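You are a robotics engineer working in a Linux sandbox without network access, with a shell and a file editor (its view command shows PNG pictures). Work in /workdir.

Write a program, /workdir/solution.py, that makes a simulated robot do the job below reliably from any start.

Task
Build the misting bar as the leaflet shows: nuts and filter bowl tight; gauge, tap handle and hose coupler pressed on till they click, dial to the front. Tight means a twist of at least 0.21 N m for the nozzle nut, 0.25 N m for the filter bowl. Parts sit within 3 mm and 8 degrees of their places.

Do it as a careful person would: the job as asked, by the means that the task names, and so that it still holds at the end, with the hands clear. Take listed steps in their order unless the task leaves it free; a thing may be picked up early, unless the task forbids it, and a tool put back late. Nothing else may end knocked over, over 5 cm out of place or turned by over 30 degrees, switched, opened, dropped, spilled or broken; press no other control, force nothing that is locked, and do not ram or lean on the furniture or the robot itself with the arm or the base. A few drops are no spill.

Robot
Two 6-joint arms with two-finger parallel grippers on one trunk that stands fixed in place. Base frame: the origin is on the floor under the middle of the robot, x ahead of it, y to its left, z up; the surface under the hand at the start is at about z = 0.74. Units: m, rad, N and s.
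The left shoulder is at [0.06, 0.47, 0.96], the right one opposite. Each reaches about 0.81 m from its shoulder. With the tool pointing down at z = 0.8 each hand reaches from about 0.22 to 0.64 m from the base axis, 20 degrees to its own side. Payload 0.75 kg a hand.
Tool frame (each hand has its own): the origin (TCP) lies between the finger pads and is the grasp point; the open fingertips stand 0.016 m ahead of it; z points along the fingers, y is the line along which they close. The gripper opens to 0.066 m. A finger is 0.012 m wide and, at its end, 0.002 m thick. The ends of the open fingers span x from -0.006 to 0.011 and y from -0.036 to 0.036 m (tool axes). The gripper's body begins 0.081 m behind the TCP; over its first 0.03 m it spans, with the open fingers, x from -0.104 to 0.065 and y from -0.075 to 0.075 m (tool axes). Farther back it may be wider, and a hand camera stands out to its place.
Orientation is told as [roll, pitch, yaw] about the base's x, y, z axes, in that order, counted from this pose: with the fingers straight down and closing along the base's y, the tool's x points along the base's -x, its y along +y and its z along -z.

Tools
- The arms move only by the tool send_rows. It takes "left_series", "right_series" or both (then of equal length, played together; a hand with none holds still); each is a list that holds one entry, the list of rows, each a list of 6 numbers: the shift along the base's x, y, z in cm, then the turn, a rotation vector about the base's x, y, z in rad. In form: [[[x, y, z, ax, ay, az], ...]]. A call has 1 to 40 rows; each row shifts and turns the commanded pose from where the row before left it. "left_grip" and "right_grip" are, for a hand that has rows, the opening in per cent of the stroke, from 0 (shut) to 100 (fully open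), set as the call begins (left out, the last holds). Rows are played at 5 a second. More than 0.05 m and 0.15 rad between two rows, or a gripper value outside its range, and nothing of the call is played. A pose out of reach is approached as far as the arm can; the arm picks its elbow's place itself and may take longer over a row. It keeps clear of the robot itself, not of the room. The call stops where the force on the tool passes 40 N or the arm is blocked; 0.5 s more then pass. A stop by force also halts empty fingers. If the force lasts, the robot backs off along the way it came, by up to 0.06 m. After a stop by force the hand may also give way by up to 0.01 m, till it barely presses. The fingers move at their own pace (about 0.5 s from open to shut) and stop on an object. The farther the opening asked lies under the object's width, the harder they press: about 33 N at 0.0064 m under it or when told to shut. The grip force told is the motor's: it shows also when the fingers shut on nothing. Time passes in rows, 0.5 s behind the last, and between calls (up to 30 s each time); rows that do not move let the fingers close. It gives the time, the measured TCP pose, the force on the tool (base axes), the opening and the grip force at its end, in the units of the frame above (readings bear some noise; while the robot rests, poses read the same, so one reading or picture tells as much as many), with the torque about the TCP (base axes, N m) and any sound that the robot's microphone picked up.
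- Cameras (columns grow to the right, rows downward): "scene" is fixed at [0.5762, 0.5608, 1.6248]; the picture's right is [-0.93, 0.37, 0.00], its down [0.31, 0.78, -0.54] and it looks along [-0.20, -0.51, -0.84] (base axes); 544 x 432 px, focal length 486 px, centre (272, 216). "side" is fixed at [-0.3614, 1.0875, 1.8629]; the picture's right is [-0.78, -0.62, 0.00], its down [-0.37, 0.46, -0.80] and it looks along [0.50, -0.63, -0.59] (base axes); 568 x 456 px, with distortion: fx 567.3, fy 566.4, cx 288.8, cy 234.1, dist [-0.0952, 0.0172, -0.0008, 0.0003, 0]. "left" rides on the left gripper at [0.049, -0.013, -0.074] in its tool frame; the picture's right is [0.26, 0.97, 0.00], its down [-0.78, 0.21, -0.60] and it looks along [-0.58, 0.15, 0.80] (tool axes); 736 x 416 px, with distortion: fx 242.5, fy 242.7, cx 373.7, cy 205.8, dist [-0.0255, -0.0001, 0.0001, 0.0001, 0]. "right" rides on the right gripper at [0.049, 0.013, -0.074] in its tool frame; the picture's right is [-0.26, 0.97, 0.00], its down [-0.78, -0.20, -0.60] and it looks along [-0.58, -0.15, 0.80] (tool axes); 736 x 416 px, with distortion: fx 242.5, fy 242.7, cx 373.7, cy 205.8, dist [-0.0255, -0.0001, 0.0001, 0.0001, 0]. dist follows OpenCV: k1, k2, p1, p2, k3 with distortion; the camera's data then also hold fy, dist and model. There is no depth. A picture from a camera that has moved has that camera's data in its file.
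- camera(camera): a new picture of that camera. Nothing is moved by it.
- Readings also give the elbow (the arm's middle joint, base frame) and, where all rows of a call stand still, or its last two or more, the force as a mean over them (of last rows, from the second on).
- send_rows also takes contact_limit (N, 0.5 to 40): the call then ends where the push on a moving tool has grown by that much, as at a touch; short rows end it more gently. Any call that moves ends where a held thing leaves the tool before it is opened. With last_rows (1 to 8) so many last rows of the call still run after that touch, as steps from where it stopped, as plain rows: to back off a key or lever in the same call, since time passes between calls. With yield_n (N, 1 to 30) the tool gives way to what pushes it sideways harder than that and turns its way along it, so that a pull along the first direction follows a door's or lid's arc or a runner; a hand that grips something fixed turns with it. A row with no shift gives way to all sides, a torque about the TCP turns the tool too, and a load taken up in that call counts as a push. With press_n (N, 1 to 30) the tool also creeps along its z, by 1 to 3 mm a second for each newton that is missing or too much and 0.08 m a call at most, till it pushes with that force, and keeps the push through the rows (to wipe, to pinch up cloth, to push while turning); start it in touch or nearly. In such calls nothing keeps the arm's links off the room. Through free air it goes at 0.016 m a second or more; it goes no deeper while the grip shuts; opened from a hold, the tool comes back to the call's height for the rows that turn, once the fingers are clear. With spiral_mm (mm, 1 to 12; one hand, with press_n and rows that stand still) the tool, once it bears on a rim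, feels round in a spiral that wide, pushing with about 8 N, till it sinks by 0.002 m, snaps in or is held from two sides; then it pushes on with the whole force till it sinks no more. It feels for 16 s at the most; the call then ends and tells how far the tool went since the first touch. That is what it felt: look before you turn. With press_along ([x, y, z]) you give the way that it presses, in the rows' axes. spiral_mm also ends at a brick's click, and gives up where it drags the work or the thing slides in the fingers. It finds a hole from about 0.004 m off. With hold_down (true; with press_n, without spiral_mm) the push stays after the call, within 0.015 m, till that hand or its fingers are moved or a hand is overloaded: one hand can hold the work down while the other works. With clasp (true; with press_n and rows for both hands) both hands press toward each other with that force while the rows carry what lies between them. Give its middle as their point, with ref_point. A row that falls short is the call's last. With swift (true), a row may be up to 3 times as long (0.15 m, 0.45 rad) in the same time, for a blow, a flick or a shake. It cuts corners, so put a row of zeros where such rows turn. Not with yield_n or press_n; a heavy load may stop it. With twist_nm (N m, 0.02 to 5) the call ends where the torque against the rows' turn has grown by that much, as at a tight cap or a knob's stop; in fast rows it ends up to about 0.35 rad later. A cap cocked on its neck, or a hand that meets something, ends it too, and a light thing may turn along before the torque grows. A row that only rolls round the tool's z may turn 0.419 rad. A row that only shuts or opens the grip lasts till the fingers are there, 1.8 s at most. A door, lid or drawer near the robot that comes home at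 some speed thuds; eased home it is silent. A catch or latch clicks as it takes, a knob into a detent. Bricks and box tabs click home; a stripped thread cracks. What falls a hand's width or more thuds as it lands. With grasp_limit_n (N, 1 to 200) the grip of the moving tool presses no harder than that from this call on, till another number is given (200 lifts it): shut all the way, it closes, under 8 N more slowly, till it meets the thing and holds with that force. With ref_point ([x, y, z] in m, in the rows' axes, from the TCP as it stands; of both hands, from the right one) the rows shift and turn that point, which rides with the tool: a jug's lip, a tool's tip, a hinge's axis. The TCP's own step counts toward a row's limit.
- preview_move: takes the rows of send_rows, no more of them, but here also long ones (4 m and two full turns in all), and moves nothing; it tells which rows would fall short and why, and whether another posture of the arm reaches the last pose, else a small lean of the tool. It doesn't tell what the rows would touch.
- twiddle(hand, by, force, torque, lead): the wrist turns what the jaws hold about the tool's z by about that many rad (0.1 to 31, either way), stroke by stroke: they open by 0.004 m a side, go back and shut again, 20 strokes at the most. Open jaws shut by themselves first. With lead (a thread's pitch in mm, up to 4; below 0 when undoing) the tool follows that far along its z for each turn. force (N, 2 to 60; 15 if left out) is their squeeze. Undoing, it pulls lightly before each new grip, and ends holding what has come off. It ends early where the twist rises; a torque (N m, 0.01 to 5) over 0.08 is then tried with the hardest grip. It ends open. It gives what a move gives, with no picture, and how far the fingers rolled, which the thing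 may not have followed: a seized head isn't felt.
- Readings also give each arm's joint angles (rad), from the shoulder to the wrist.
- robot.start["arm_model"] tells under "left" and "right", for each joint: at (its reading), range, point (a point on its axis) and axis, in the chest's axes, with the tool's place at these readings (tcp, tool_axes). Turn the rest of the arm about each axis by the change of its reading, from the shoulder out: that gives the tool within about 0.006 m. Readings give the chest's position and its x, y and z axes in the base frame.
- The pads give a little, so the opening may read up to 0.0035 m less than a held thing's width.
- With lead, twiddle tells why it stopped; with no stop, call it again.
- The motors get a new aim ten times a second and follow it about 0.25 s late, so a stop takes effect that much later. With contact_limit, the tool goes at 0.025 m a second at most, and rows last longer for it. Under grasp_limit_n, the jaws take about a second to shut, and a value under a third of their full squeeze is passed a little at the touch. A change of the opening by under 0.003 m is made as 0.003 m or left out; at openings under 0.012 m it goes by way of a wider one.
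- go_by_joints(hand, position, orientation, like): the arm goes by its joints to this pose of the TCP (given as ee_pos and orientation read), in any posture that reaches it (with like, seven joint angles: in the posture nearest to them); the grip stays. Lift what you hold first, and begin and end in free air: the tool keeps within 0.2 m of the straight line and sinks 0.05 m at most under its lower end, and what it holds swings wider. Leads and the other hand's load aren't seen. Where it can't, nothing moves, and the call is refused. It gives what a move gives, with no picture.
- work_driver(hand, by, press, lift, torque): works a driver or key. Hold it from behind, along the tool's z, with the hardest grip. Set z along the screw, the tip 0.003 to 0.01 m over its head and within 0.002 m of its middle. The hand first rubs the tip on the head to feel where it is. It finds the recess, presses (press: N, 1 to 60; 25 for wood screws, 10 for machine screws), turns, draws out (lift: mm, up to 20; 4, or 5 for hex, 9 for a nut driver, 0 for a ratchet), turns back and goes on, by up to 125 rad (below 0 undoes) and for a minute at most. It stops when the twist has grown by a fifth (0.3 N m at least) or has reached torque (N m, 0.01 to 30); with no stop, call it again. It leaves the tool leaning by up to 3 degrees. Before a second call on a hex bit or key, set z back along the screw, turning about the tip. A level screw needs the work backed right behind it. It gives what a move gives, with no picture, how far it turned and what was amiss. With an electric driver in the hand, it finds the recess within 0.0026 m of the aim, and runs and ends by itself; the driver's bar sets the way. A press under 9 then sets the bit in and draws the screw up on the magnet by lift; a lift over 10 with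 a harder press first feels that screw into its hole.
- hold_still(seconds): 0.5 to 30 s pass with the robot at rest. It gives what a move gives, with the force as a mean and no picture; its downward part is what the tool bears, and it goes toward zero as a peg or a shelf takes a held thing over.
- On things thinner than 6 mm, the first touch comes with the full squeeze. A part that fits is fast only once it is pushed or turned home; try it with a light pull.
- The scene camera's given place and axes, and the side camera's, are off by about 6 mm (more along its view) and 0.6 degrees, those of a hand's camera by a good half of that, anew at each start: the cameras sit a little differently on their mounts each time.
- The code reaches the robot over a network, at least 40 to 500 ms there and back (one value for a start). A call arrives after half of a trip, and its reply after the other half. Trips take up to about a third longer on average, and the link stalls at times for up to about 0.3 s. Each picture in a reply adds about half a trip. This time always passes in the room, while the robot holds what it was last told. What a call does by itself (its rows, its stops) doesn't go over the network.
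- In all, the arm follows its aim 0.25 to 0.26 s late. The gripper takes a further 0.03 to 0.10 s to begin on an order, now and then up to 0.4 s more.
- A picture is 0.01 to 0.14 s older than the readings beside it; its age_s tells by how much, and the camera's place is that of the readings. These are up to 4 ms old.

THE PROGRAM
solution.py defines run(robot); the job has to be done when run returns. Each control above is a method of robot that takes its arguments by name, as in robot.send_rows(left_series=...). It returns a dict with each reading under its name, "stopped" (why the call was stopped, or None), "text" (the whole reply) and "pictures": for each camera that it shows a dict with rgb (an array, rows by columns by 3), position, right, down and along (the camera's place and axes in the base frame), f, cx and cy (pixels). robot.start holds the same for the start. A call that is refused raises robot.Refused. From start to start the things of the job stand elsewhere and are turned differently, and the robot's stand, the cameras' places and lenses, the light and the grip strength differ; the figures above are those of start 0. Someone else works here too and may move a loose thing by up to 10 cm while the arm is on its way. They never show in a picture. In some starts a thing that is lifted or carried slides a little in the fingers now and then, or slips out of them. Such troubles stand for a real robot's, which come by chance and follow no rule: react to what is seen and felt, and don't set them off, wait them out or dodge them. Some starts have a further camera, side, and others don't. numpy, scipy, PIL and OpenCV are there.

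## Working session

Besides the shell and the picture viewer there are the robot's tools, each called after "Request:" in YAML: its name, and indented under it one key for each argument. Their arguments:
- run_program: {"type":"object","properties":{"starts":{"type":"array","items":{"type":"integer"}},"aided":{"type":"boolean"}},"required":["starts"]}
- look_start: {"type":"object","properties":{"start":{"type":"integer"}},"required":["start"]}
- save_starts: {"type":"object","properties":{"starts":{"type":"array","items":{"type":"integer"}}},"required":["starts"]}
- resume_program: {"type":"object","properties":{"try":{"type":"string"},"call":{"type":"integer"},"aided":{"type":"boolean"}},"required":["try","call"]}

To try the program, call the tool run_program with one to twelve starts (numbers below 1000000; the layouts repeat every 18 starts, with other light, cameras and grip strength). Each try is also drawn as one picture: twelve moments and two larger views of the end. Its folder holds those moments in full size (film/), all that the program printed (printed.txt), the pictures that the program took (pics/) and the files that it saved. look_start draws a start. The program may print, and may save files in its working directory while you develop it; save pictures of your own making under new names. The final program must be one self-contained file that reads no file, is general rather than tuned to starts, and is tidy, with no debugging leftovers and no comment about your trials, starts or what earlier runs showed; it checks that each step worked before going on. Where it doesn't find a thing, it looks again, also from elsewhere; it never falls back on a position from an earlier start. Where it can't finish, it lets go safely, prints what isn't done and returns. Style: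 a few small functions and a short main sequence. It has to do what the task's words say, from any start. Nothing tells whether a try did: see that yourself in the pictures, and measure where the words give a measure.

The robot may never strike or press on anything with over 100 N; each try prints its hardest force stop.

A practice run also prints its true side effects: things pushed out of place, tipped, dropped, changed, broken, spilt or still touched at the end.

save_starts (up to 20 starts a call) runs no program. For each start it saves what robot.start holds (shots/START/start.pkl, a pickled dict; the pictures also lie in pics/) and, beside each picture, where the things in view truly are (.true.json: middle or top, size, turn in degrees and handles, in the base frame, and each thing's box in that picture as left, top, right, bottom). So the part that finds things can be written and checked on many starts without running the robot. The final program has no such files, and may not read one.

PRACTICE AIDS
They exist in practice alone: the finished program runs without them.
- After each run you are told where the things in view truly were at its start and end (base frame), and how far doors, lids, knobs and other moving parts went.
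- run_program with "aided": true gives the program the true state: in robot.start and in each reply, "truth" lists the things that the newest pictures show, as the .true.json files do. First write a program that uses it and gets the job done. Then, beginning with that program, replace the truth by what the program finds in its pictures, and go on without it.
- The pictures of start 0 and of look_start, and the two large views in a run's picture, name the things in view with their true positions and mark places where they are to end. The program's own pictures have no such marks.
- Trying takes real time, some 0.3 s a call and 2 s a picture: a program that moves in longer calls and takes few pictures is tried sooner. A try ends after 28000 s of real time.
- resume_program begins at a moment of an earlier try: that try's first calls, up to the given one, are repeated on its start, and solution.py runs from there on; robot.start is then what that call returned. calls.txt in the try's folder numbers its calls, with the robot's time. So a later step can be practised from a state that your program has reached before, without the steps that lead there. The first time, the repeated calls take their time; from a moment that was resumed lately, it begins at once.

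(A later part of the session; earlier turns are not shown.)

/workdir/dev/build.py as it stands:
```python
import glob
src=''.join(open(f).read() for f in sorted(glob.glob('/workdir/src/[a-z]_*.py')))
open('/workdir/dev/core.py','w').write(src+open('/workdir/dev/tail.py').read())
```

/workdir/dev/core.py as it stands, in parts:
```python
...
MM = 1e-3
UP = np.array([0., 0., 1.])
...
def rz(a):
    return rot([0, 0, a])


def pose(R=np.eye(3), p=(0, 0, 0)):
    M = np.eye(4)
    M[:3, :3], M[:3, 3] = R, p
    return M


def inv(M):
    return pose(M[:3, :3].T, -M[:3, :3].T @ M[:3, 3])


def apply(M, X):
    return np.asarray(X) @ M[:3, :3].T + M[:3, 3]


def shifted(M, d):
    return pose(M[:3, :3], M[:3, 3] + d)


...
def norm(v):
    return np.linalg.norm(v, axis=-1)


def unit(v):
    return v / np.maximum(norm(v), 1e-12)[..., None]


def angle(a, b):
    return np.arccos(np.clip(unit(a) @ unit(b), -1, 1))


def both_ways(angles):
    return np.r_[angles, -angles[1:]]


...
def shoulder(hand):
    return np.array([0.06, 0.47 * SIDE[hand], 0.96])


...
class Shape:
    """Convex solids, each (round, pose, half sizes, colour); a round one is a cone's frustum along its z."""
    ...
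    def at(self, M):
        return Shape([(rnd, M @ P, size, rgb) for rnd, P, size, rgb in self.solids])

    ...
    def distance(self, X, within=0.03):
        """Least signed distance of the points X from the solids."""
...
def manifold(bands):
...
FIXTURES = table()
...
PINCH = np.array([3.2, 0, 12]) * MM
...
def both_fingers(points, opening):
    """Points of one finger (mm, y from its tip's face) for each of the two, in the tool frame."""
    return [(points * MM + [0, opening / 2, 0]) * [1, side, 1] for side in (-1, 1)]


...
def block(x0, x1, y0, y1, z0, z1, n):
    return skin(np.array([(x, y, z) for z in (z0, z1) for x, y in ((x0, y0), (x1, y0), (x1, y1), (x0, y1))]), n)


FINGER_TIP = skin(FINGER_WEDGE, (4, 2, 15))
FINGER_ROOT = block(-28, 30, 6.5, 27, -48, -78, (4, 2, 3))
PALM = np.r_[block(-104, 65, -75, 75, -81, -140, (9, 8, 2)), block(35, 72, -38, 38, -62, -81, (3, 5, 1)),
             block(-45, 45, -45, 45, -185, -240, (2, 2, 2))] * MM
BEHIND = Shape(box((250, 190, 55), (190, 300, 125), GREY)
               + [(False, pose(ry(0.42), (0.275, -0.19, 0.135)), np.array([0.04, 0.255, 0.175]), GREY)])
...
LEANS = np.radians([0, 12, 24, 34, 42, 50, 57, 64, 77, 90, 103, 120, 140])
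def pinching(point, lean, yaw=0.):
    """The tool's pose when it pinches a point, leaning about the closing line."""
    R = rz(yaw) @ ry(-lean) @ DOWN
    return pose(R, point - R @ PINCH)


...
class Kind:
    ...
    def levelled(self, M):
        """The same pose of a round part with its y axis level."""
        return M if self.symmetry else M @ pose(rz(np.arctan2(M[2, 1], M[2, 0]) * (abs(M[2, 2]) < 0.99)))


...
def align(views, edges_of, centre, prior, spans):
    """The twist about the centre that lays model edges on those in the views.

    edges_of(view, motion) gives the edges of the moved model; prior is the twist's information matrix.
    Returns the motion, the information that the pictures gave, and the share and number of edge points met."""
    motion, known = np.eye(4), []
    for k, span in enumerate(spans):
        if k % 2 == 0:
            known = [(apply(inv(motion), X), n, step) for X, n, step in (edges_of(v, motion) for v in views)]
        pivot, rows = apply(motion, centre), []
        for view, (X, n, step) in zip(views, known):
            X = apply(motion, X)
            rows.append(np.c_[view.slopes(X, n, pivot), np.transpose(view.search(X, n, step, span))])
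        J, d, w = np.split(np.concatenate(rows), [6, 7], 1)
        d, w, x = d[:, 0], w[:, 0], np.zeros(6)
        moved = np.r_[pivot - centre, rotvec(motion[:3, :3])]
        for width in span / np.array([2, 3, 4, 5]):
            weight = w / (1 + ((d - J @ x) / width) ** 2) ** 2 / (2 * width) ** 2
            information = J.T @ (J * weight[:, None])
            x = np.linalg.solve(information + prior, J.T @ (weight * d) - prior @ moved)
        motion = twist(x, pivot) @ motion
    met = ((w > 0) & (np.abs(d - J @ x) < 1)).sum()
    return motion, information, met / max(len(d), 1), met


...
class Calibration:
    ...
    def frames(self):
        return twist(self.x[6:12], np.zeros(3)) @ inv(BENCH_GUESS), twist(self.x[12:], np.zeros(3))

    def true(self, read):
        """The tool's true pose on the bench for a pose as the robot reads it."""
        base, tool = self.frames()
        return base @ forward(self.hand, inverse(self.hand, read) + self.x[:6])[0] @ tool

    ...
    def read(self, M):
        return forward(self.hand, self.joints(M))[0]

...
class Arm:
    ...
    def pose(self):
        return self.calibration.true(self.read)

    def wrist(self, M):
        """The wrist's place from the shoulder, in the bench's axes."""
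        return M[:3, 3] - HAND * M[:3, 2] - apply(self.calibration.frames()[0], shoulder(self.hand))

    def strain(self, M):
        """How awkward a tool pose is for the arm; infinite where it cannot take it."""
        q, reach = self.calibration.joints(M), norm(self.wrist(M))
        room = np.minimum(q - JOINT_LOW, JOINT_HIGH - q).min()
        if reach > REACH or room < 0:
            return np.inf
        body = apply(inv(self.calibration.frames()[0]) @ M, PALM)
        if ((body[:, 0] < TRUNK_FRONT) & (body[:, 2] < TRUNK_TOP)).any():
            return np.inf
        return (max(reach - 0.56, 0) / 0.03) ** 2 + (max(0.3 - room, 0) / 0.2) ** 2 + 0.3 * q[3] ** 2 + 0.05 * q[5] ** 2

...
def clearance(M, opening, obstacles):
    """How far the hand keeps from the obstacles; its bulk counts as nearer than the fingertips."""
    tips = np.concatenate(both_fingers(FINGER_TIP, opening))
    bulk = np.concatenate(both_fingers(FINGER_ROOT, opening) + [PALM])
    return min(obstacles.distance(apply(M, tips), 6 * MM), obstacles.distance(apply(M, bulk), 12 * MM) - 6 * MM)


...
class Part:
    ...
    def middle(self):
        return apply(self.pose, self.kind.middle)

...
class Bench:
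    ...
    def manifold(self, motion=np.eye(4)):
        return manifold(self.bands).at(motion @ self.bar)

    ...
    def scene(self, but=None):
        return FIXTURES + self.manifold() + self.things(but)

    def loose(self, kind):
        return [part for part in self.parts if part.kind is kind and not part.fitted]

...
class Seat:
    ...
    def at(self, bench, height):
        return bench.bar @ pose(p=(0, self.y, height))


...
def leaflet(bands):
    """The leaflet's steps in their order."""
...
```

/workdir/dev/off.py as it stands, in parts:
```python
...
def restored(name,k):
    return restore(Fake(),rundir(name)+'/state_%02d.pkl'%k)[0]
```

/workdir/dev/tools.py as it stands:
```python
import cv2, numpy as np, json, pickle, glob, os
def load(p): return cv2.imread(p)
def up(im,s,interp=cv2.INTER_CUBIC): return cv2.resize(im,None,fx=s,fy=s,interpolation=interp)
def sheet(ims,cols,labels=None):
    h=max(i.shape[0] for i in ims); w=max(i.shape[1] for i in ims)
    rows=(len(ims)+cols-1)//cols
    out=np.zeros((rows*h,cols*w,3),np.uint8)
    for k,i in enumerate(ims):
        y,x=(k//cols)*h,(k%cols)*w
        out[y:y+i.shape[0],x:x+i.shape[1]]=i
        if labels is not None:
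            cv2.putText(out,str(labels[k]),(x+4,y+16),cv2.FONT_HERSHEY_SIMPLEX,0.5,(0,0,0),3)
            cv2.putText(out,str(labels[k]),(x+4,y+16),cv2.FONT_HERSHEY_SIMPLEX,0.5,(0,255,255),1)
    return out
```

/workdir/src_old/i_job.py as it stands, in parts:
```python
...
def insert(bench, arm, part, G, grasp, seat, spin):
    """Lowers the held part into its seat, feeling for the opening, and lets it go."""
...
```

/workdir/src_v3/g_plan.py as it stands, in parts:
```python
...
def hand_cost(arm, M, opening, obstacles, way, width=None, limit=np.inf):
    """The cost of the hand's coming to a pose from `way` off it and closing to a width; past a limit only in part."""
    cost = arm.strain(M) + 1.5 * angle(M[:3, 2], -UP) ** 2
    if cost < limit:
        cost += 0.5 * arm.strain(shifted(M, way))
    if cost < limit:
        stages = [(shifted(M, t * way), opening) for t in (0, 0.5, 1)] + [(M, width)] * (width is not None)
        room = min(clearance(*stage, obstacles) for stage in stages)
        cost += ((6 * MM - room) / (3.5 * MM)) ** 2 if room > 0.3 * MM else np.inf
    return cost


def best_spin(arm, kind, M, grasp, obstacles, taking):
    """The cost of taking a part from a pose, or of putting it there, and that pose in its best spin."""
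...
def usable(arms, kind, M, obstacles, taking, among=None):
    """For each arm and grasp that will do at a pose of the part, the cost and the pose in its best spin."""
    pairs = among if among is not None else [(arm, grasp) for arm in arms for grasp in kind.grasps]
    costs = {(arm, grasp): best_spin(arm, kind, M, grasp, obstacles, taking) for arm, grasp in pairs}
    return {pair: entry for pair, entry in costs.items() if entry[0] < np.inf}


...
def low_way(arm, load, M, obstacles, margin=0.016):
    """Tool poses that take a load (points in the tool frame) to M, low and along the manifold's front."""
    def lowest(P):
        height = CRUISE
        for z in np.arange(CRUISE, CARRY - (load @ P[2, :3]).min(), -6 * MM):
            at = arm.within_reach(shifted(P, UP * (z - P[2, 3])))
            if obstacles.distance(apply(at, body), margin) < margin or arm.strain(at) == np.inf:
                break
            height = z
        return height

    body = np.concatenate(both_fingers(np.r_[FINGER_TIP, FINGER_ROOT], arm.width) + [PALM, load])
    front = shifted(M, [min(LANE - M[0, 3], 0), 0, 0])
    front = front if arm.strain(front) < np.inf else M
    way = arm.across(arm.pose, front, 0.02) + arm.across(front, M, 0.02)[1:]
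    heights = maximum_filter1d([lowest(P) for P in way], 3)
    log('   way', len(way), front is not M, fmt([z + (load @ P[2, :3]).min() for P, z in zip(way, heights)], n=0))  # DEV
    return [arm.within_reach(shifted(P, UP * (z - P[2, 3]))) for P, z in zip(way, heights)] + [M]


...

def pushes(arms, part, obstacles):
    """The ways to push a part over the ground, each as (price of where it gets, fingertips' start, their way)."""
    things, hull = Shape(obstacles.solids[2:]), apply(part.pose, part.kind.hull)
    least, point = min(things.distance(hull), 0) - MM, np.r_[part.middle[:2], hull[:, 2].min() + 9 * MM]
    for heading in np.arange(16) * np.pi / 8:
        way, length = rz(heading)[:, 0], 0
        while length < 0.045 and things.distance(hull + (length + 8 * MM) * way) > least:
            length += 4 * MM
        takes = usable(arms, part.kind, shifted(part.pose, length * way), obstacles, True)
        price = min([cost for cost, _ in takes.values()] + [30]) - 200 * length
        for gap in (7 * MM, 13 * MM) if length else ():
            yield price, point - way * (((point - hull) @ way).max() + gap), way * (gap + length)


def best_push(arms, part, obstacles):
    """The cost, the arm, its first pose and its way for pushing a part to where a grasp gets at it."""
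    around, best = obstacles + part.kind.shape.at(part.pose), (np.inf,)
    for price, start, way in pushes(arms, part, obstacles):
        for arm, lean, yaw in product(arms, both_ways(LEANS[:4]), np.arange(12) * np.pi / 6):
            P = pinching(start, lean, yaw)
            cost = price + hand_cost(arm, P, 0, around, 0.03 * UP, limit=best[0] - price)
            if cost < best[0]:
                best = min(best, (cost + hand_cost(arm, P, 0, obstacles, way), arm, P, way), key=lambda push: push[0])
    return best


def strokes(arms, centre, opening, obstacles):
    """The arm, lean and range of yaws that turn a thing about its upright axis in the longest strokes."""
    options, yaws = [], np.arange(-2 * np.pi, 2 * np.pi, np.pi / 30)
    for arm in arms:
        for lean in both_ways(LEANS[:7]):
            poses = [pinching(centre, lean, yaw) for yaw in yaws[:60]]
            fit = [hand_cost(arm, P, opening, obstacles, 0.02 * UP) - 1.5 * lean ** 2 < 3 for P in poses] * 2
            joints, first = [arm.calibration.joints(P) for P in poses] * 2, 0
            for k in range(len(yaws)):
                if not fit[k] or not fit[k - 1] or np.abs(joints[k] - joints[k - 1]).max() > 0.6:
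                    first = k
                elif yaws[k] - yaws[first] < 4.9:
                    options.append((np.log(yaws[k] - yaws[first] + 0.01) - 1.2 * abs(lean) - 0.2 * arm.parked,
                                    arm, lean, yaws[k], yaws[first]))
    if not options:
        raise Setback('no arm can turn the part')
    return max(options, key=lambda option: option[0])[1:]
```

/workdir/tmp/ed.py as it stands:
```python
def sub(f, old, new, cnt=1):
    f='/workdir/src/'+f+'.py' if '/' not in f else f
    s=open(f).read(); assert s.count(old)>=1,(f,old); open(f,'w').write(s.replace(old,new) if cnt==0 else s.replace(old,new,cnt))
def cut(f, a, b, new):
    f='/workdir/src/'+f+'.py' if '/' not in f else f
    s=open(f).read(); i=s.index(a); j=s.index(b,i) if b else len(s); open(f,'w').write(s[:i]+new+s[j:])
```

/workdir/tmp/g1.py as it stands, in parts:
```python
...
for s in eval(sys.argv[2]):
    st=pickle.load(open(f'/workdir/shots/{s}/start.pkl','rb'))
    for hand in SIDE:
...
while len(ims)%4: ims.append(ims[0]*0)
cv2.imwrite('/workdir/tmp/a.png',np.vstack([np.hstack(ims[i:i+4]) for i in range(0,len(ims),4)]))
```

```bash
cd /workdir/tmp; python - <<'E'
from ed import *
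sub('b_model','''PALM = np.r_[block(-104, 65, -75, 75, -81, -140, (9, 8, 2)), block(35, 72, -38, 38, -62, -81, (3, 5, 1)),
             block(-45, 45, -45, 45, -185, -240, (2, 2, 2))] * MM
''','''WRIST = block(-45, 45, -45, 45, -185, -240, (2, 2, 2))
ENVELOPE = np.r_[block(-104, 65, -75, 75, -81, -140, (9, 8, 2)), block(35, 72, -38, 38, -62, -81, (3, 5, 1)), WRIST] * MM
PALM = np.r_[block(-33, 33, -76, 76, -72, -92, (5, 11, 2)), block(-106, -33, -27, 27, -81, -135, (5, 4, 3)),
             block(33, 68, -27, 27, -64, -92, (3, 5, 2)), block(-35, 35, -40, 40, -110, -160, (3, 3, 2)), WRIST] * MM
''')
sub('f_move','@ M, PALM)','@ M, ENVELOPE)')
sub('g_plan','''    """How far the hand keeps from the obstacles; its bulk counts as nearer than the fingertips."""
    tips = np.concatenate(both_fingers(FINGER_TIP, opening))
    bulk = np.concatenate(both_fingers(FINGER_ROOT, opening) + [PALM])
    return min(obstacles.distance(apply(M, tips), 6 * MM), obstacles.distance(apply(M, bulk), 12 * MM) - 6 * MM)
''','''    """How far the hand keeps from the obstacles; its bulk counts as nearer than the fingertips, and it is a tight
    fit where its envelope touches them."""
    def room(points, margin):
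        return obstacles.distance(apply(M, np.concatenate(points)), (6 + margin) * MM) - margin * MM

    fingers = min(room(both_fingers(FINGER_TIP, opening), 0), room(both_fingers(FINGER_ROOT, opening), 6))
    body = room([ENVELOPE], 6)
    return min(fingers, body if body > TIGHT or fingers < 0 else min(room([PALM], 6), TIGHT))
''')
E
cat ed.py
```

```text
def sub(f, old, new, cnt=1):
    f='/workdir/src/'+f+'.py' if '/' not in f else f
    s=open(f).read(); assert s.count(old)>=1,(f,old); open(f,'w').write(s.replace(old,new) if cnt==0 else s.replace(old,new,cnt))
def cut(f, a, b, new):
    f='/workdir/src/'+f+'.py' if '/' not in f else f
    s=open(f).read(); i=s.index(a); j=s.index(b,i) if b else len(s); open(f,'w').write(s[:i]+new+s[j:])
```

```bash
cd /workdir/tmp; cp ../src_v3/g_plan.py ../src/g_plan.py; python - <<'E'
from ed import *
sub('b_model','''WRIST = block(-45, 45, -45, 45, -185, -240, (2, 2, 2))
ENVELOPE = np.r_[block(-104, 65, -75, 75, -81, -140, (9, 8, 2)), block(35, 72, -38, 38, -62, -81, (3, 5, 1)), WRIST] * MM
PALM = np.r_[block(-33, 33, -76, 76, -72, -92, (5, 11, 2)), block(-106, -33, -27, 27, -81, -135, (5, 4, 3)),
             block(33, 68, -27, 27, -64, -92, (3, 5, 2)), block(-35, 35, -40, 40, -110, -160, (3, 3, 2)), WRIST] * MM
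''','''WRIST = block(-45, 45, -45, 45, -185, -240, (2, 2, 2))
PALM = np.r_[block(-33, 33, -76, 76, -72, -92, (5, 11, 2)), block(-106, -33, -27, 27, -81, -135, (5, 4, 2)),
             block(33, 68, -27, 27, -64, -92, (3, 5, 2)), block(-35, 35, -40, 40, -110, -160, (3, 3, 2)), WRIST] * MM
ENVELOPE = np.r_[block(-104, 65, -75, 75, -81, -140, (9, 8, 2)),
                 block(35, 72, -38, 38, -62, -81, (3, 5, 1)), WRIST] * MM
''')
sub('g_plan','''if room > 0.3 * MM else np.inf
    return cost
''','''if room > 0.3 * MM else np.inf
    if cost < limit:
        cost += min(((12 * MM - obstacles.distance(apply(M, ENVELOPE), 12 * MM)) / (3.5 * MM)) ** 2, 6)
    return cost
''')
sub('g_plan','arm.width) + [PALM, load])','arm.width) + [ENVELOPE, load])')
cut('g_plan','def pushes(','def strokes(','''def pushes(arms, part, obstacles):
    """The ways to push a part over the ground, each as (price of where it gets, fingertips' start, their way)."""
    things, hull = Shape(obstacles.solids[2:]), apply(part.pose, part.kind.hull)
    least, point = min(things.distance(hull), 0) - MM, np.r_[part.middle[:2], hull[:, 2].min() + 9 * MM]
    homeward = unit(min((-arm.wrist(pinching(point, 0)) for arm in arms), key=norm))
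    for heading in np.arange(16) * np.pi / 8:
        way, length = rz(heading)[:, 0], 0
        while length < 0.045 and things.distance(hull + (length + 8 * MM) * way) > least:
            length += 4 * MM
        takes = usable(arms, part.kind, shifted(part.pose, length * way), obstacles, True)
        price = min([cost for cost, _ in takes.values()] + [30]) - 200 * length * (1 + way @ homeward)
        for gap in (7 * MM, 13 * MM, 22 * MM) if length else ():
            yield price + 100 * gap, point - way * (((point - hull) @ way).max() + gap), way * (gap + length)


def best_push(arms, part, obstacles):
    """The cost, the arm, its first pose and its way for pushing a part to where a grasp gets at it."""
    around, best = obstacles + part.kind.shape.at(part.pose), (np.inf,)
    for price, start, way in sorted(pushes(arms, part, obstacles), key=lambda push: push[0]):
        for arm, lean, yaw in product(arms, both_ways(LEANS[:7]), np.arange(24) * np.pi / 12):
            P = pinching(start, lean, yaw)
            cost = price + hand_cost(arm, P, 0, around, 0.03 * UP, limit=best[0] - price) if price < best[0] else np.inf
            if cost < best[0]:
                best = min(best, (cost + hand_cost(arm, P, 0, obstacles, way), arm, P, way), key=lambda push: push[0])
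    return best


''')
E
cd ..; cat > tmp/mc3.py <<'E'
import sys; sys.path.insert(0,'/workdir/dev')
from off import *
RUNS=['038_1008','031_74','031_75','030_58','030_60','031_79','031_81','031_84','031_86','031_87','031_88','031_89']
def sample(seed):
    rng=np.random.default_rng(seed)
    while True:
        name=RUNS[rng.integers(len(RUNS))]; k=int(rng.choice([0,1,2,3,4,5,6,7,4,5,6,7,8,10]))
        try: b=restored(name,k)
        except Exception as e: continue
        seat=leaflet(b.bands)[k]; kind=seat.kind; L=[p for p in b.loose(kind) if p.middle[0]>0]
        if not L: continue
        part=min(L,key=lambda p:p.middle[1])
        for _ in range(30):
            p=np.array([rng.uniform(.055,.11),rng.uniform(.13,.21),0])
            R,h=kind.stands[rng.integers(len(kind.stands))]
            if R[2,2]<-.9: continue
            M=pose(R,p+UP*h-R@kind.middle)
            if Shape(b.scene(part).solids[2:]).distance(apply(M,kind.hull))>4*MM:
                part.pose=kind.levelled(M); return name,k,b,seat,part
for seed in range(int(sys.argv[1]),int(sys.argv[2])):
    name,k,b,seat,part=sample(seed); out=[]; head=(seed,name,k,part.kind.name,(part.middle[:2]*1e3).round(),round(np.degrees(np.arccos(part.pose[2,2]))))
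    for _ in range(4):
        obs=b.scene(part)+BEHIND; t=time.time(); takes=usable(b.arms,part.kind,part.pose,obs,True)
        if takes: out.append('take %.1f'%min(c for c,_ in takes.values())); break
        c=best_push(b.arms,part,obs)
        if c[0]==np.inf: out.append('NONE (%.0fs)'%(time.time()-t)); break
        u=unit(c[3]); gap=((apply(part.pose,part.kind.hull)-apply(c[2],PINCH))@u).min(); d=c[3]-u*gap
        out.append('push %.1f lean %.0f %s (%.0fs)'%(c[0],np.degrees(angle(c[2][:3,2],-UP)),(d[:2]*1e3).round(),time.time()-t)); part.pose=shifted(part.pose,d)
    print(*head,'|',' | '.join(out),flush=True)
E
python dev/build.py; (timeout 560 python tmp/mc3.py 0 60 > tmp/mc30.txt 2>&1 &) ; sleep 3; timeout 555 python tmp/mc3.py 100 160 > tmp/mc31.txt 2>&1; cat tmp/mc30.txt tmp/mc31.txt | wc -l; cat tmp/mc30.txt tmp/mc31.txt | grep -vE "^[^|]*\| take [0-5]\.[0-9]$"
```

```text
69
0 038_1008 0 tip strainer [100. 203.] 80 | NONE (15s)
1 031_79 7 blue nozzle [107. 142.] 103 | NONE (26s)
2 030_60 7 blue nozzle [ 60. 178.] 103 | push 35.1 lean 0 [ -8. -18.] (35s) | NONE (27s)
3 031_87 1 tip strainer [ 68. 194.] 80 | take 9.0
4 031_88 7 blue nozzle [109. 136.] 43 | NONE (26s)
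5 031_86 7 blue nozzle [ 99. 171.] 103 | NONE (15s)
6 031_79 7 blue nozzle [ 74. 160.] 103 | push -4.6 lean 0 [ 0. 48.] (17s) | take 3.0
7 031_86 8 nozzle nut [ 98. 148.] 90 | NONE (14s)
8 031_75 4 orange nozzle [ 98. 200.] 43 | take 6.4
12 031_84 3 tip strainer [107. 145.] 50 | take 10.2
14 031_74 7 blue nozzle [ 75. 186.] 43 | NONE (26s)
15 031_86 7 blue nozzle [ 74. 134.] 43 | NONE (17s)
17 031_86 7 blue nozzle [ 64. 175.] 103 | NONE (23s)
18 031_88 5 blue nozzle [ 94. 152.] 43 | NONE (24s)
19 031_84 5 blue nozzle [106. 152.] 103 | NONE (17s)
21 030_58 6 orange nozzle [ 88. 187.] 43 | NONE (46s)
22 031_87 5 blue nozzle [ 66. 137.] 43 | NONE (19s)
23 038_1008 5 blue nozzle [ 90. 140.] 103 | NONE (10s)
24 031_87 5 blue nozzle [ 87. 171.] 43 | NONE (17s)
26 030_60 5 blue nozzle [100. 174.] 103 | NONE (24s)
27 038_1008 5 blue nozzle [ 72. 140.] 103 | NONE (11s)
28 031_84 7 blue nozzle [104. 191.] 103 | NONE (21s)
33 030_60 7 blue nozzle [105. 150.] 103 | NONE (18s)
34 038_1008 0 tip strainer [103. 149.] 0 | take 11.4
35 031_89 10 nozzle nut [107. 138.] 90 | NONE (11s)
36 031_79 5 blue nozzle [104. 162.] 103 | take 10.2
37 031_74 5 blue nozzle [ 91. 136.] 103 | NONE (15s)
100 031_87 7 blue nozzle [ 88. 153.] 43 | NONE (17s)
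101 030_58 10 nozzle nut [ 75. 193.] 90 | take 10.6
103 031_86 2 tip strainer [102. 199.] 50 | NONE (14s)
104 031_86 7 blue nozzle [ 93. 147.] 43 | NONE (14s)
105 030_58 4 orange nozzle [110. 138.] 103 | push 29.4 lean 24 [ 0. 48.] (33s) | push 28.3 lean 24 [-6. 15.] (39s) | NONE (38s)
106 031_81 10 nozzle nut [108. 141.] 90 | NONE (26s)
108 031_74 1 tip strainer [ 74. 149.] 80 | NONE (24s)
110 031_84 10 nozzle nut [ 83. 187.] 90 | NONE (24s)
113 031_87 2 tip strainer [ 63. 179.] 80 | push 43.0 lean 24 [ -6. -15.] (22s) | NONE (13s)
115 031_84 5 blue nozzle [ 88. 174.] 43 | NONE (25s)
116 031_75 2 tip strainer [103. 207.] 80 | NONE (21s)
117 031_74 8 nozzle nut [ 64. 178.] 90 | NONE (28s)
118 031_84 10 nozzle nut [ 70. 147.] 90 | NONE (24s)
119 031_79 10 nozzle nut [ 95. 196.] 90 | take 6.7
121 030_58 4 orange nozzle [ 88. 193.] 103 | push 5.0 lean 12 [-9. 22.] (20s) | take 7.6
123 038_1008 5 blue nozzle [ 58. 148.] 43 | NONE (18s)
124 031_87 7 blue nozzle [108. 190.] 103 | NONE (14s)
125 031_79 7 blue nozzle [ 82. 161.] 103 | push 16.5 lean 0 [ 0. 48.] (20s) | take 10.3
127 031_84 2 tip strainer [ 71. 203.] 80 | take 10.3
128 031_86 5 blue nozzle [ 81. 165.] 43 | NONE (13s)
129 031_75 3 tip strainer [104. 201.] 50 | NONE (15s)
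```

```bash
cd /workdir; sed -i 's/^for seed in range(int(sys.argv\[1\]),int(sys.argv\[2\])):/for seed in range(int(sys.argv[1]),int(sys.argv[2])) if __name__=="__main__" else ():/' tmp/mc3.py; cat > tmp/mc4.py <<'E'
import sys; sys.path.insert(0,'/workdir/tmp')
from mc3 import *
for seed in eval(sys.argv[1]):
    name,k,b,seat,part=sample(seed); print(seed,name,k,part.kind.name,(part.middle*1e3).round(),'axis',part.pose[:3,2].round(2),'shoulder',(apply(b.arms[0].calibration.frames()[0],shoulder('left'))*1e3).round())
    arm=b.arms[0]; G={'bench':FIXTURES,'manifold':b.manifold(),'things':b.things(part),'behind':BEHIND}
    p=np.r_[part.middle[:2],9*MM]
    for lean in LEANS[1:7]:
        row=[]
        for yaw in np.radians(range(-90,31,15)):
            P=pinching(p,lean,yaw)
            if arm.strain(P)==np.inf: row.append('   .    '); continue
            r={n:clearance(P,0,o) for n,o in G.items()}; n=min(r,key=r.get); row.append('%s%+6.1f '%(n[0]+n[-1],r[n]*1e3))
        print('%3.0f'%np.degrees(lean),''.join(row))
E
python tmp/mc4.py "[0,5,14,21,129]"
```

```text
0 038_1008 0 tip strainer [100. 203.   8.] axis [0.98 0.   0.17] shoulder [-495.  551.  212.]
 12    .       .       .       .       .       .       .       .       .    
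 24    .       .       .       .       .       .       .       .       .    
 34    .       .    bd  -8.1 md  -3.5 md  -6.3 md  -9.2    .       .       .    
 42    .       .    bh  -6.0 md -11.2 md  -7.1 md -14.8 md -14.7    .       .    
 50    .       .    bh -14.2 bh -14.2    .    md -12.4 md -12.4    .       .    
 57    .       .    bh -16.7 bh -16.7    .    md -14.5 md -10.8    .       .    
5 031_86 7 blue nozzle [ 99. 171.   8.] axis [ 0.17  0.96 -0.22] shoulder [-479.  551.  212.]
 12    .       .       .       .       .       .       .       .       .    
 24    .       .       .       .       .       .       .       .       .    
 34    .       .    bd  -7.8 ts  -7.2 md  -8.1 md  -8.5    .       .       .    
 42    .       .    md  -8.3 md  -7.2 md -14.8 md -14.8 md -14.7    .       .    
 50    .       .    ts  -9.9 md -12.4    .    md -10.1 md -12.4    .       .    
 57    .       .    bh -16.7 bh -13.1    .    md -14.5 ts -11.0    .       .    
14 031_74 7 blue nozzle [ 75. 186.  11.] axis [-0.34 -0.59  0.73] shoulder [-437.  554.  211.]
 12    .       .    ts  -1.9 ts  -6.4 ts  -6.8 ts  -5.6    .       .       .    
 24 ts  -6.4 ts  -7.2 ts  -6.0 ts  -7.7 ts  -7.5 ts  -6.7 ts  -7.5 md  -7.8    .    
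 34 ts  -5.6 ts  -7.6 ts  -6.5 md  -8.2 ts  -7.5 ts  -7.4 md  -9.1 ts  -9.9    .    
 42 bh  -6.0 ts  -6.8 ts  -6.7 md  -9.0 md -11.2 md -11.2 md -11.2 md -11.2    .    
 50 bh -14.2 bh -14.2 bh -14.2 md -12.5 md -12.0 md -11.2 md -12.5 md -13.1    .    
 57 bh -11.9 bh -12.3 bh -16.7 bh -16.7 md -17.6 md -16.4 md -15.7 md -17.0    .    
21 030_58 6 orange nozzle [ 88. 187.  11.] axis [-0.34 -0.59  0.73] shoulder [-386.  501.  211.]
 12 bd -15.3 bd -17.4 bd -14.1 bd  -5.8 ts  -4.8 bd  -4.6 ts  -5.8 bd  -4.6 bd  -4.6 
 24 bd -15.3 bd -12.4 ts  -5.7 ts  +0.1 md -11.8 md -11.8 md -11.8 md -11.0 md -11.8 
 34 bd -15.3 bd  -8.3 ts  -7.0 ts -10.8 md  -9.2 md  -9.2 md  -9.2 md  -9.2 md  -9.2 
 42 bd -15.3 bh  -5.9 ts  -7.6 md -11.2    .    md -11.2 md -11.2 md -14.8 md -13.7 
 50 bd -15.3 bh -14.2 bh -14.2 bh -12.6    .    md -14.3 md -14.3 md -14.3 md -15.7 
 57 bd -15.3 bh  -9.5 bh -16.7 bh -16.7    .    md -14.4 md -14.0 md -14.4 md -16.2 
129 031_75 3 tip strainer [104. 201.  13.] axis [-0.38 -0.66  0.64] shoulder [-490.  501.  211.]
 12    .       .       .       .       .       .       .       .       .    
 24    .       .       .    bd  -8.4 md  -0.2 md  -3.2 md  -2.5    .       .    
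 34    .       .    bd -12.7 ts  -4.5 md  -5.9 md  -9.2 md  -9.2 md  -7.8    .    
 42    .    bd -21.2 bd  -6.6 md -10.9 ts  -9.0 md -14.4 md -11.9 md -14.4    .    
 50    .    bd -18.2 bh -14.2 bh -14.2    .    md -12.1 md -11.2 md -12.8    .    
 57    .    bh -16.7 bh -15.1 bh -16.7 bh -16.7 md -14.4 md -10.0 md -17.4    .    
```

```bash
cd /workdir; cat > tmp/mv.py <<'E'
import glob,re,json
man={}
for s in range(18):
    T=json.load(open(f'/workdir/shots/{s}/pics/000_scene.true.json'))['things']; man[s]=T[0]['centre']
for f in sorted(glob.glob('/workdir/runs/0[23]*/notes.txt')):
    L=open(f).read().splitlines(); s=int(f.split('start')[1].split('/')[0])
    for i,l in enumerate(L):
        if 'is not where it was seen' in l and 'manifold' not in l:
            prev=[x for x in L[:i] if ' direct ' in x or ' detour ' in x]; nxt=[x for x in L[i:] if ' direct ' in x or ' detour ' in x or 'push' in x]; fo=[x for x in L[i:i+40] if 'found' in x]
            if not prev or not fo: continue
            g=lambda x:[float(v) for v in re.findall(r'-?\d+\.?\d*',x[x.index('[',x.index(' w ') + 10) if ' w ' in x else x.index('['):])[:2]]
            try: a=g(prev[-1]); b=g(fo[0][fo[0].index('found'):])
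            except Exception as e: print(f,prev[-1],fo[0]); break
            d=((a[0]-b[0])**2+(a[1]-b[1])**2)**.5; m=man[s%18]
            if 40<d<130: print(f.split('/')[-2],fo[0].split('found')[1][:14],a,b,'d %.0f'%d,'base %.3f %.3f'%(m[0]+b[0]/1e3,m[1]+b[1]/1e3),'manifold',m[:2])
E
python tmp/mv.py | head -60; grep -m3 -E " direct | detour " runs/031_start74/notes.txt; grep -m2 found runs/031_start74/notes.txt
```

```text
021_start4  blue nozzle 2 [2.0, 151.7] [-73.2, 125.9] d 80 base 0.372 0.096 manifold [0.445, -0.03]
025_start0  gauge 135 [-3 [-103.1, -352.9] [-36.0, -396.0] d 80 base 0.509 -0.476 manifold [0.545, -0.08]
025_start13  tip strainer  [87.3, 261.0] [80.2, 145.2] d 116 base 0.564 0.019 manifold [0.484, -0.126]
025_start2  nozzle nut 59 [-4.8, 402.1] [46.3, 382.1] d 55 base 0.541 0.302 manifold [0.495, -0.08]
027_start22  tip strainer  [-149.1, 312.8] [-175.3, 376.3] d 69 base 0.270 0.346 manifold [0.445, -0.03]
027_start24  sealing ring  [-1.9, -33.9] [51.9, -46.4] d 55 base 0.547 -0.076 manifold [0.495, -0.03]
027_start29  tip strainer  [83.3, 246.0] [101.9, 173.5] d 75 base 0.597 0.193 manifold [0.495, 0.02]
029_start43  orange nozzle [-174.5, 232.8] [-143.3, 143.6] d 94 base 0.352 0.164 manifold [0.495, 0.02]
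029_start47  orange nozzle [-8.8, 399.2] [-82.6, 386.1] d 75 base 0.412 0.406 manifold [0.495, 0.02]
029_start50  orange nozzle [-101.9, 247.9] [-113.4, 139.8] d 109 base 0.432 0.060 manifold [0.545, -0.08]
029_start52  tap handle 69 [-164.0, -9.8] [-105.3, 53.6] d 86 base 0.390 0.024 manifold [0.495, -0.03]
030_start58  blue nozzle 1 [91.4, 232.8] [71.7, 157.5] d 78 base 0.517 0.128 manifold [0.445, -0.03]
030_start59  blue nozzle 1 [82.4, 379.0] [4.2, 382.5] d 78 base 0.449 0.403 manifold [0.445, 0.02]
030_start64  orange nozzle [91.4, 419.2] [-6.6, 376.5] d 107 base 0.488 0.347 manifold [0.495, -0.03]
030_start67  tap handle 53 [-154.8, 9.1] [-146.4, -90.3] d 100 base 0.338 -0.216 manifold [0.484, -0.126]
031_start74  orange nozzle [-171.0, 391.0] [-89.0, 390.4] d 82 base 0.406 0.310 manifold [0.495, -0.08]
031_start75  tip strainer  [95.6, 412.4] [25.0, 368.9] d 83 base 0.570 0.339 manifold [0.545, -0.03]
031_start79  orange nozzle [-174.6, 232.8] [-196.1, 129.2] d 106 base 0.299 0.149 manifold [0.495, 0.02]
031_start81  orange nozzle [-176.1, 320.0] [-168.2, 392.3] d 73 base 0.327 0.362 manifold [0.495, -0.03]
031_start87  blue nozzle 1 [34.3, 374.0] [97.7, 400.4] d 69 base 0.634 0.333 manifold [0.536, -0.067]
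036_start1006  blue nozzle 1 [95.1, 393.7] [53.5, 410.1] d 45 base 0.548 0.380 manifold [0.495, -0.03]
036_start1018  tip strainer  [-177.3, 231.9] [-144.2, 145.6] d 92 base 0.351 0.116 manifold [0.495, -0.03]
036_start1018  filter screen [170.0, -192.3] [163.2, -138.4] d 54 base 0.658 -0.168 manifold [0.495, -0.03]
036_start1030  sealing ring  [-0.5, -34.7] [30.9, -79.7] d 55 base 0.476 -0.110 manifold [0.445, -0.03]
036_start1030  sealing ring  [-0.4, -34.6] [25.7, -81.1] d 53 base 0.471 -0.111 manifold [0.445, -0.03]
036_start1030  sealing ring  [-0.2, -35.3] [25.7, -81.1] d 53 base 0.471 -0.111 manifold [0.445, -0.03]
036_start1030  sealing ring  [-0.3, -34.8] [31.0, -79.5] d 55 base 0.476 -0.110 manifold [0.445, -0.03]
036_start1030  sealing ring  [-0.7, -35.3] [31.0, -79.5] d 54 base 0.476 -0.110 manifold [0.445, -0.03]
036_start1030  sealing ring  [-0.7, -34.8] [8.0, -90.1] d 56 base 0.453 -0.120 manifold [0.445, -0.03]
036_start1030  sealing ring  [-0.3, -34.7] [7.2, -89.0] d 55 base 0.452 -0.119 manifold [0.445, -0.03]
036_start1030  sealing ring  [-0.4, -35.3] [7.2, -89.0] d 54 base 0.452 -0.119 manifold [0.445, -0.03]
036_start1030  sealing ring  [-0.3, -34.8] [26.0, -80.6] d 53 base 0.471 -0.111 manifold [0.445, -0.03]
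036_start1030  sealing ring  [-0.3, -34.5] [7.2, -88.8] d 55 base 0.452 -0.119 manifold [0.445, -0.03]
036_start1030  sealing ring  [-0.4, -35.3] [7.2, -88.8] d 54 base 0.452 -0.119 manifold [0.445, -0.03]
036_start1051  nozzle nut 49 [-161.7, 162.0] [-144.1, 92.2] d 72 base 0.351 0.112 manifold [0.495, 0.02]
038_start1008  tip strainer  [-64.3, 211.5] [-81.2, 157.5] d 57 base 0.464 0.077 manifold [0.545, -0.08]
038_start1020  blue nozzle 2 [-125.0, 370.9] [-67.6, 408.1] d 68 base 0.427 0.328 manifold [0.495, -0.08]
038_start1020  filter bowl 1 [-0.7, -35.0] [-81.8, -54.8] d 83 base 0.413 -0.135 manifold [0.495, -0.08]
039_start1012  blue nozzle 1 [67.6, 205.1] [96.3, 133.2] d 77 base 0.541 0.103 manifold [0.445, -0.03]
039_start1016  hose coupler  [-114.9, -380.1] [-90.7, -289.1] d 94 base 0.404 -0.219 manifold [0.495, 0.07]
039_start1028  filter screen [-1.9, -34.9] [-65.8, -34.6] d 64 base 0.429 -0.115 manifold [0.495, -0.08]
22 tip strainer direct left cost 0.1 lean 0 w [18.9] [-149.0 243.0 0.0] tilt 0 dir 23 yaw -45 -> [0.0 211.8 42.0] tilt 0 dir 0 yaw -30
47 tip strainer direct left cost 0.2 lean 12 w [18.9] [17.2 320.9 0.0] tilt 0 dir 173 yaw -60 -> [-0.4 153.8 42.0] tilt 0 dir 80 yaw -45
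71 tip strainer direct left cost 0.8 lean 24 w [18.9] [101.3 264.0 0.0] tilt 0 dir -167 yaw -30 -> [-0.6 95.9 42.0] tilt 0 dir 67 yaw -45
22 found nozzle nut 813 [104.8 372.2 0.0] tilt 0 dir -58 yaw -0
22 found gauge 791 [-39.3 -338.8 11.2] tilt 90 dir -21 yaw 159
```

```bash
cd /workdir; cat > tmp/cl.py <<'E'
import sys; sys.path.insert(0,'/workdir/dev')
from off import *
def proj(pic,X):
    R=np.array([pic['right'],pic['down'],pic['along']]); c=(X-np.array(pic['position']))@R.T
    uv=c[:,:2]/c[:,2:]
    if pic.get('dist') is not None:
        d=pic['dist']; r2=(uv**2).sum(1,keepdims=True); uv=uv*(1+d[0]*r2+d[1]*r2*r2)
    return uv*pic['f']+[pic['cx'],pic['cy']]
def frame(s):
    m=json.load(open(f'/workdir/shots/{s}/pics/000_scene.true.json'))['things'][0]
    return pose(rz(np.radians(m['yaw']+90)),(m['centre'][0],m['centre'][1],0.748))
def wire(b):
    x0,x1,y0,y1,z0,z1=b; P=np.array(list(product((x0,x1),(y0,y1),(z0,z1))))*MM
    return [(P[i],P[j]) for i in range(8) for j in range(i) if (P[i]!=P[j]).sum()==1]
BOX=eval(sys.argv[1]); ims=[]
for s in eval(sys.argv[2]):
    st=pickle.load(open(f'/workdir/shots/{s}/start.pkl','rb')); M=frame(s); pic=st['pictures']['scene']
    mid=apply(M,np.array([[.2,.19,.04]])); c=proj(pic,mid)[0]; r=0.2*pic['f']/norm(mid[0]-pic['position']); k=240/r
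    A=np.array([[k,0,240-k*c[0]],[0,k,240-k*c[1]]]); im=cv2.warpAffine(pic['rgb'][...,::-1].copy(),A,(480,480),flags=cv2.INTER_CUBIC)
    for b in BOX+[(-39.5,39.5,-239,239,0,8)]:
        for a,e in wire(b):
            p=((proj(pic,apply(M,np.array([a,e])))-c)*k+240).astype(int); cv2.line(im,tuple(map(int,p[0])),tuple(map(int,p[1])),(0,0,255),1)
    cv2.putText(im,f'{s} {(apply(inv(M),pic["position"])*100).round()}',(4,18),0,.6,(0,255,255),2); ims.append(im)
while len(ims)%4: ims.append(ims[0]*0)
cv2.imwrite('/workdir/tmp/a.png',np.vstack([np.hstack(ims[i:i+4]) for i in range(0,len(ims),4)]))
E
python tmp/cl.py "[(155,345,40,340,-7.5,117.5)]" "range(0,12)"
```

```text
(no output)
```

View /workdir/tmp/a.png

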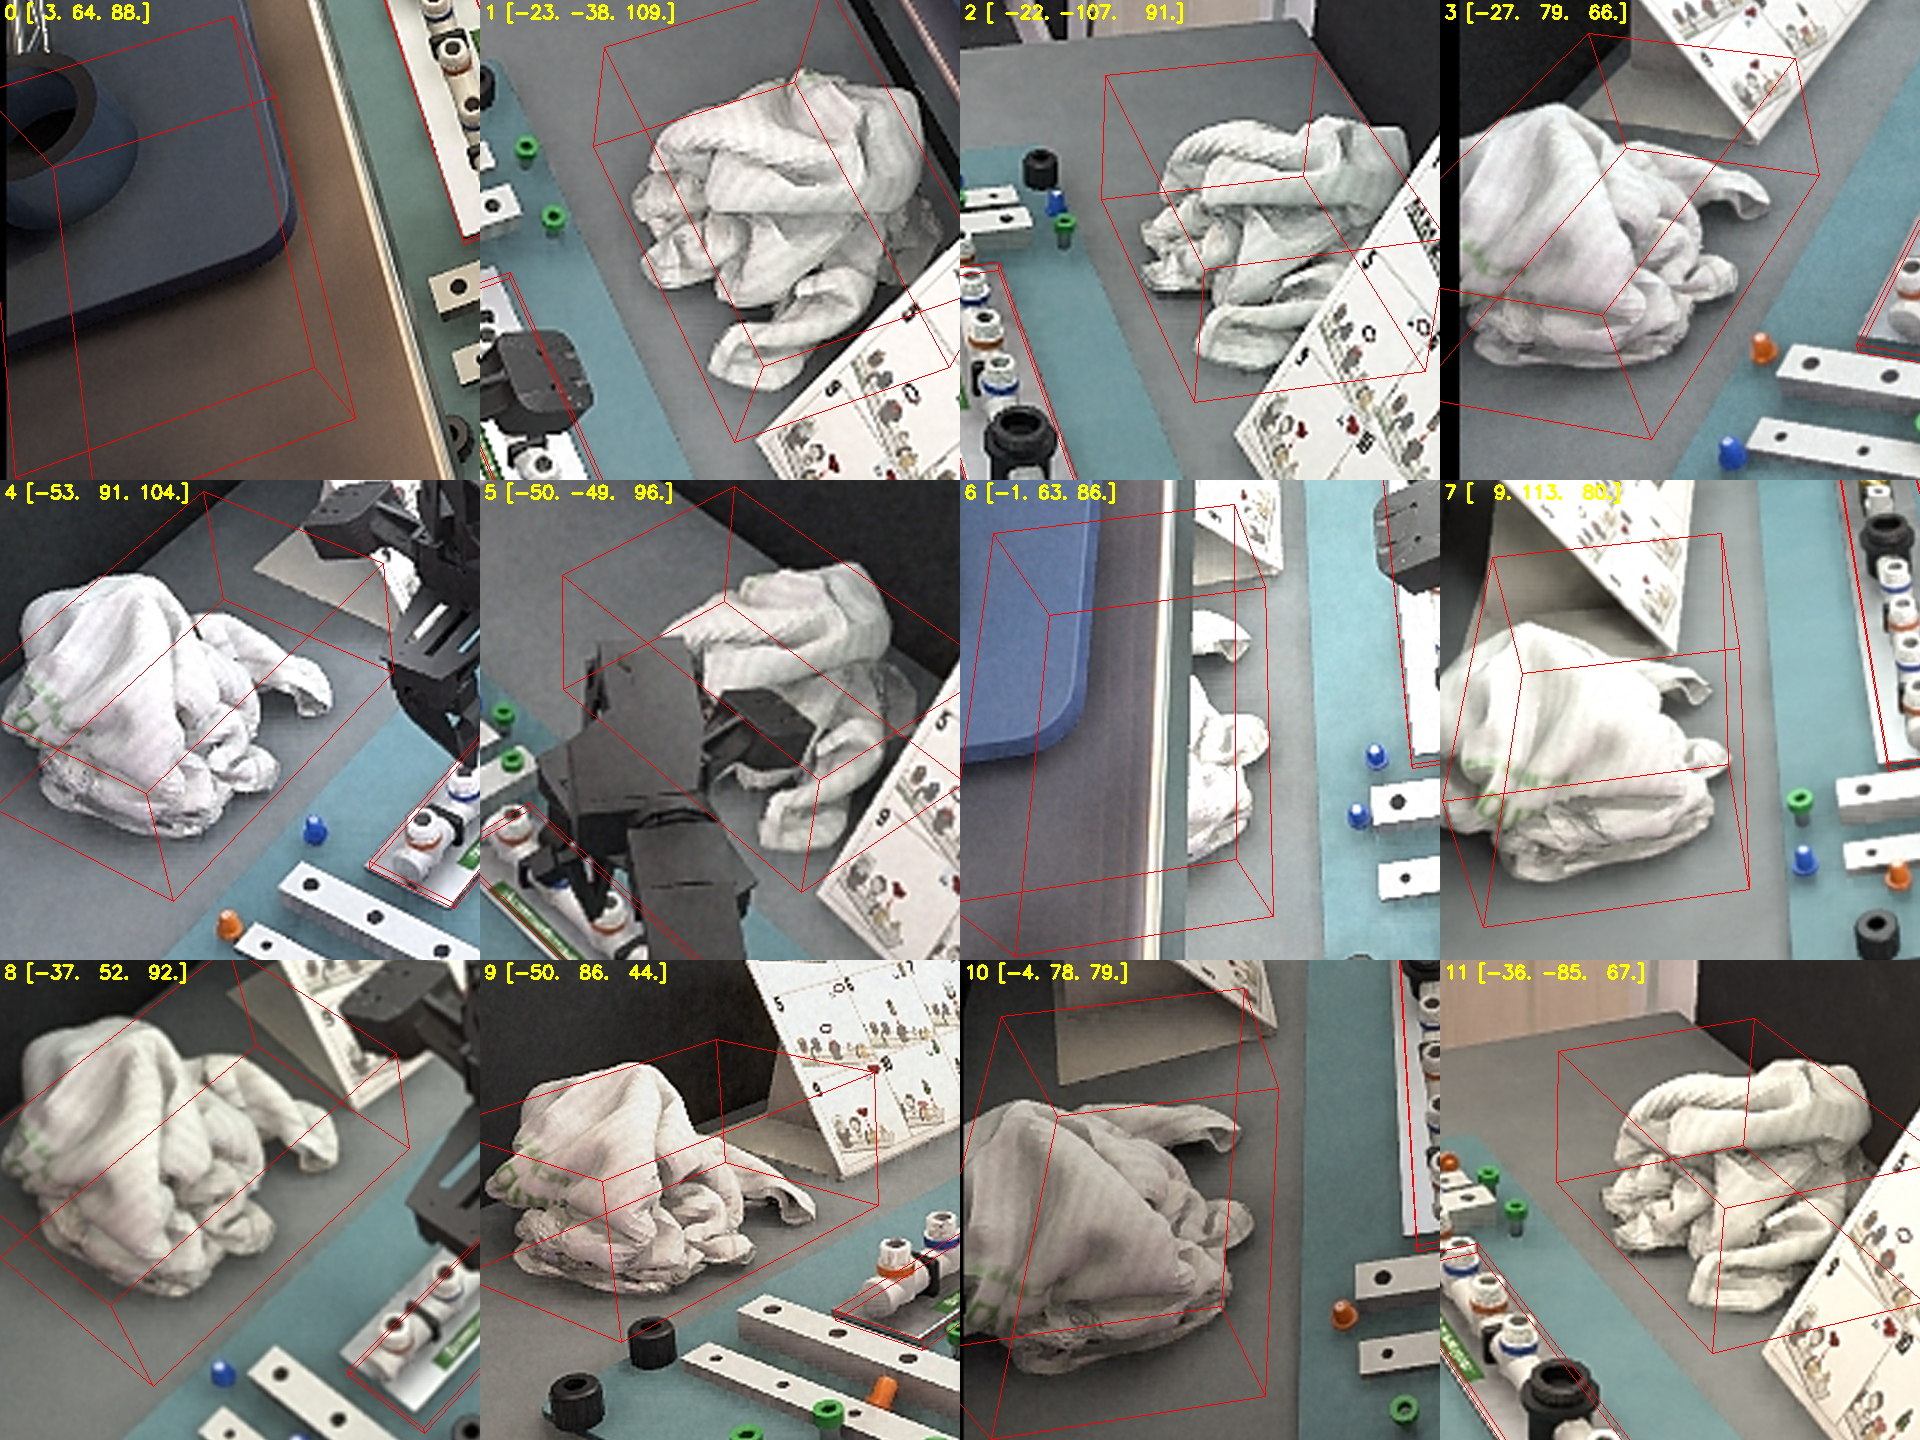

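```bash
cd /workdir; cat > tmp/cl2.py <<'E'
import sys; sys.argv=['x','[]','[0]']; exec(open('/workdir/tmp/cl.py').read())
xs,ys,zs=np.arange(.12,.40,.005),np.arange(.03,.38,.005),np.arange(0,.2,.005)
X=np.stack(np.meshgrid(xs,ys,zs,indexing='ij'),-1).reshape(-1,3); empty=np.zeros(len(X)); n=0
for s in [1,2,3,4,7,8,9,10,11,12,13,14,15,16,17]+list(range(1000,1060)):
    st=pickle.load(open(f'/workdir/shots/{s}/start.pkl','rb')); M=frame(s)
    pic=st['pictures']['scene']
    g=cv2.GaussianBlur(pic['rgb'].astype(np.float32),(0,0),1); lum=g.min(2)
    def at(P):
        p=proj(pic,apply(M,P)).round().astype(int); ok=(p>=0).all(1)&(p[:,0]<lum.shape[1])&(p[:,1]<lum.shape[0]); v=np.full(len(p),np.nan); v[ok]=lum[p[ok,1],p[ok,0]]; return v
    core_pts=np.array(list(product(np.linspace(.19,.3,8),np.linspace(.2,.27,6),[.03])))
    c=at(core_pts); tb=at(np.c_[np.full(20,.138),np.linspace(.1,.5,20),np.full(20,-.0075)])
    if np.isnan(c).any() or np.isnan(tb).all() or np.percentile(c,10)<np.nanmedian(tb)*.9 or np.median(c)<np.nanmedian(tb)*1.35: continue
    white=(lum>(np.median(c)+np.nanmedian(tb))/2).astype(np.uint8); white=cv2.morphologyEx(white,cv2.MORPH_CLOSE,np.ones((9,9),np.uint8))
    tl=np.nanmedian(tb); lum=np.where(white>0,1,np.where(lum>.65*tl,0,np.nan)); empty+=at(X)==0; n+=1
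occ=(empty<=max(3,.12*n)).reshape(len(xs),len(ys),len(zs)); print(n)
H=np.where(occ.any(2),(occ*np.arange(len(zs))).max(2)*5,0)
print('y  ',' '.join('%3d'%(y*1e3) for y in ys[::3]))
for i in range(0,30,2): print('%3d'%round(xs[i]*1e3),' '.join('%3d'%h for h in H[i,::3]))
E
python tmp/cl2.py
```

```text
40
y    30  44  59  74  89 104 119 134 149 164 179 194 209 224 239 254 269 284 299 314 329 344 359 374
120   0 180   0   0   0   0   0   0   0   0   0   0   0   0   0   0   0   0   0   0   0   0   0   0
130 190 195 195   0   0   0   0   0   0   0   0   0   0   0   0   0   0   0   0   0   0   0   0   0
140 195 195 195 185   0   0   0   0   0   0   0   0   0   0   0   0   0   0   0   0   0   0   0   0
150 190 180 190   0   0   0   0   0   0   0 105 125 145   0   0   0   0   0   0   0   0   0   0   0
160 165   0 175   0   0   0   0   0   0   0 120 135 140 130   0   0   0   0   0   0   0   0   0   0
170   0   0 170   0   0   0   0   0   0 100 125 135 140 140 115   0   0   0   0   0   0   0   0   0
180   0   0   0   0   0   0   0   0  95 110 120 130 140 145 120  95   0   0   0   0   0   0   0   0
190   0   0   0   0   0  40   0  75  90 105 125 135 145 145 125 105  75   0   0   0   0   0   0   0
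200   0   0   0   0   0  35  55  75  85 100 115 145 145 145 125 110  90   0   0   0   0   0   0   0
210   0   0   0   0   0  40  55  75  85 105 130 145 150 150 130 115  90  60   0   0   0   0   0   0
220   0   0   0   0  10  40  60  75  80 110 130 150 155 150 130 115  95  65   0   0   0   0   0   0
230   0   0   0   0   0  40  60  70  90 195 195 175 160 150 130 115  95   0   0   0   0   0   0   0
240   0   0   0   0   0  30  60 195 195 195 195 180 160 150 130 115  90   0   0   0   0   0   0   0
250   0   0   0   0  10  40  55 195 195 195 195 195 170 150 130 120  75   0   0   0   0   0   0   0
260   0   0   0   0  10  30 195 195 195 195 195 195 170 150 135 120  80   0   0   0   0   0   0   0
```

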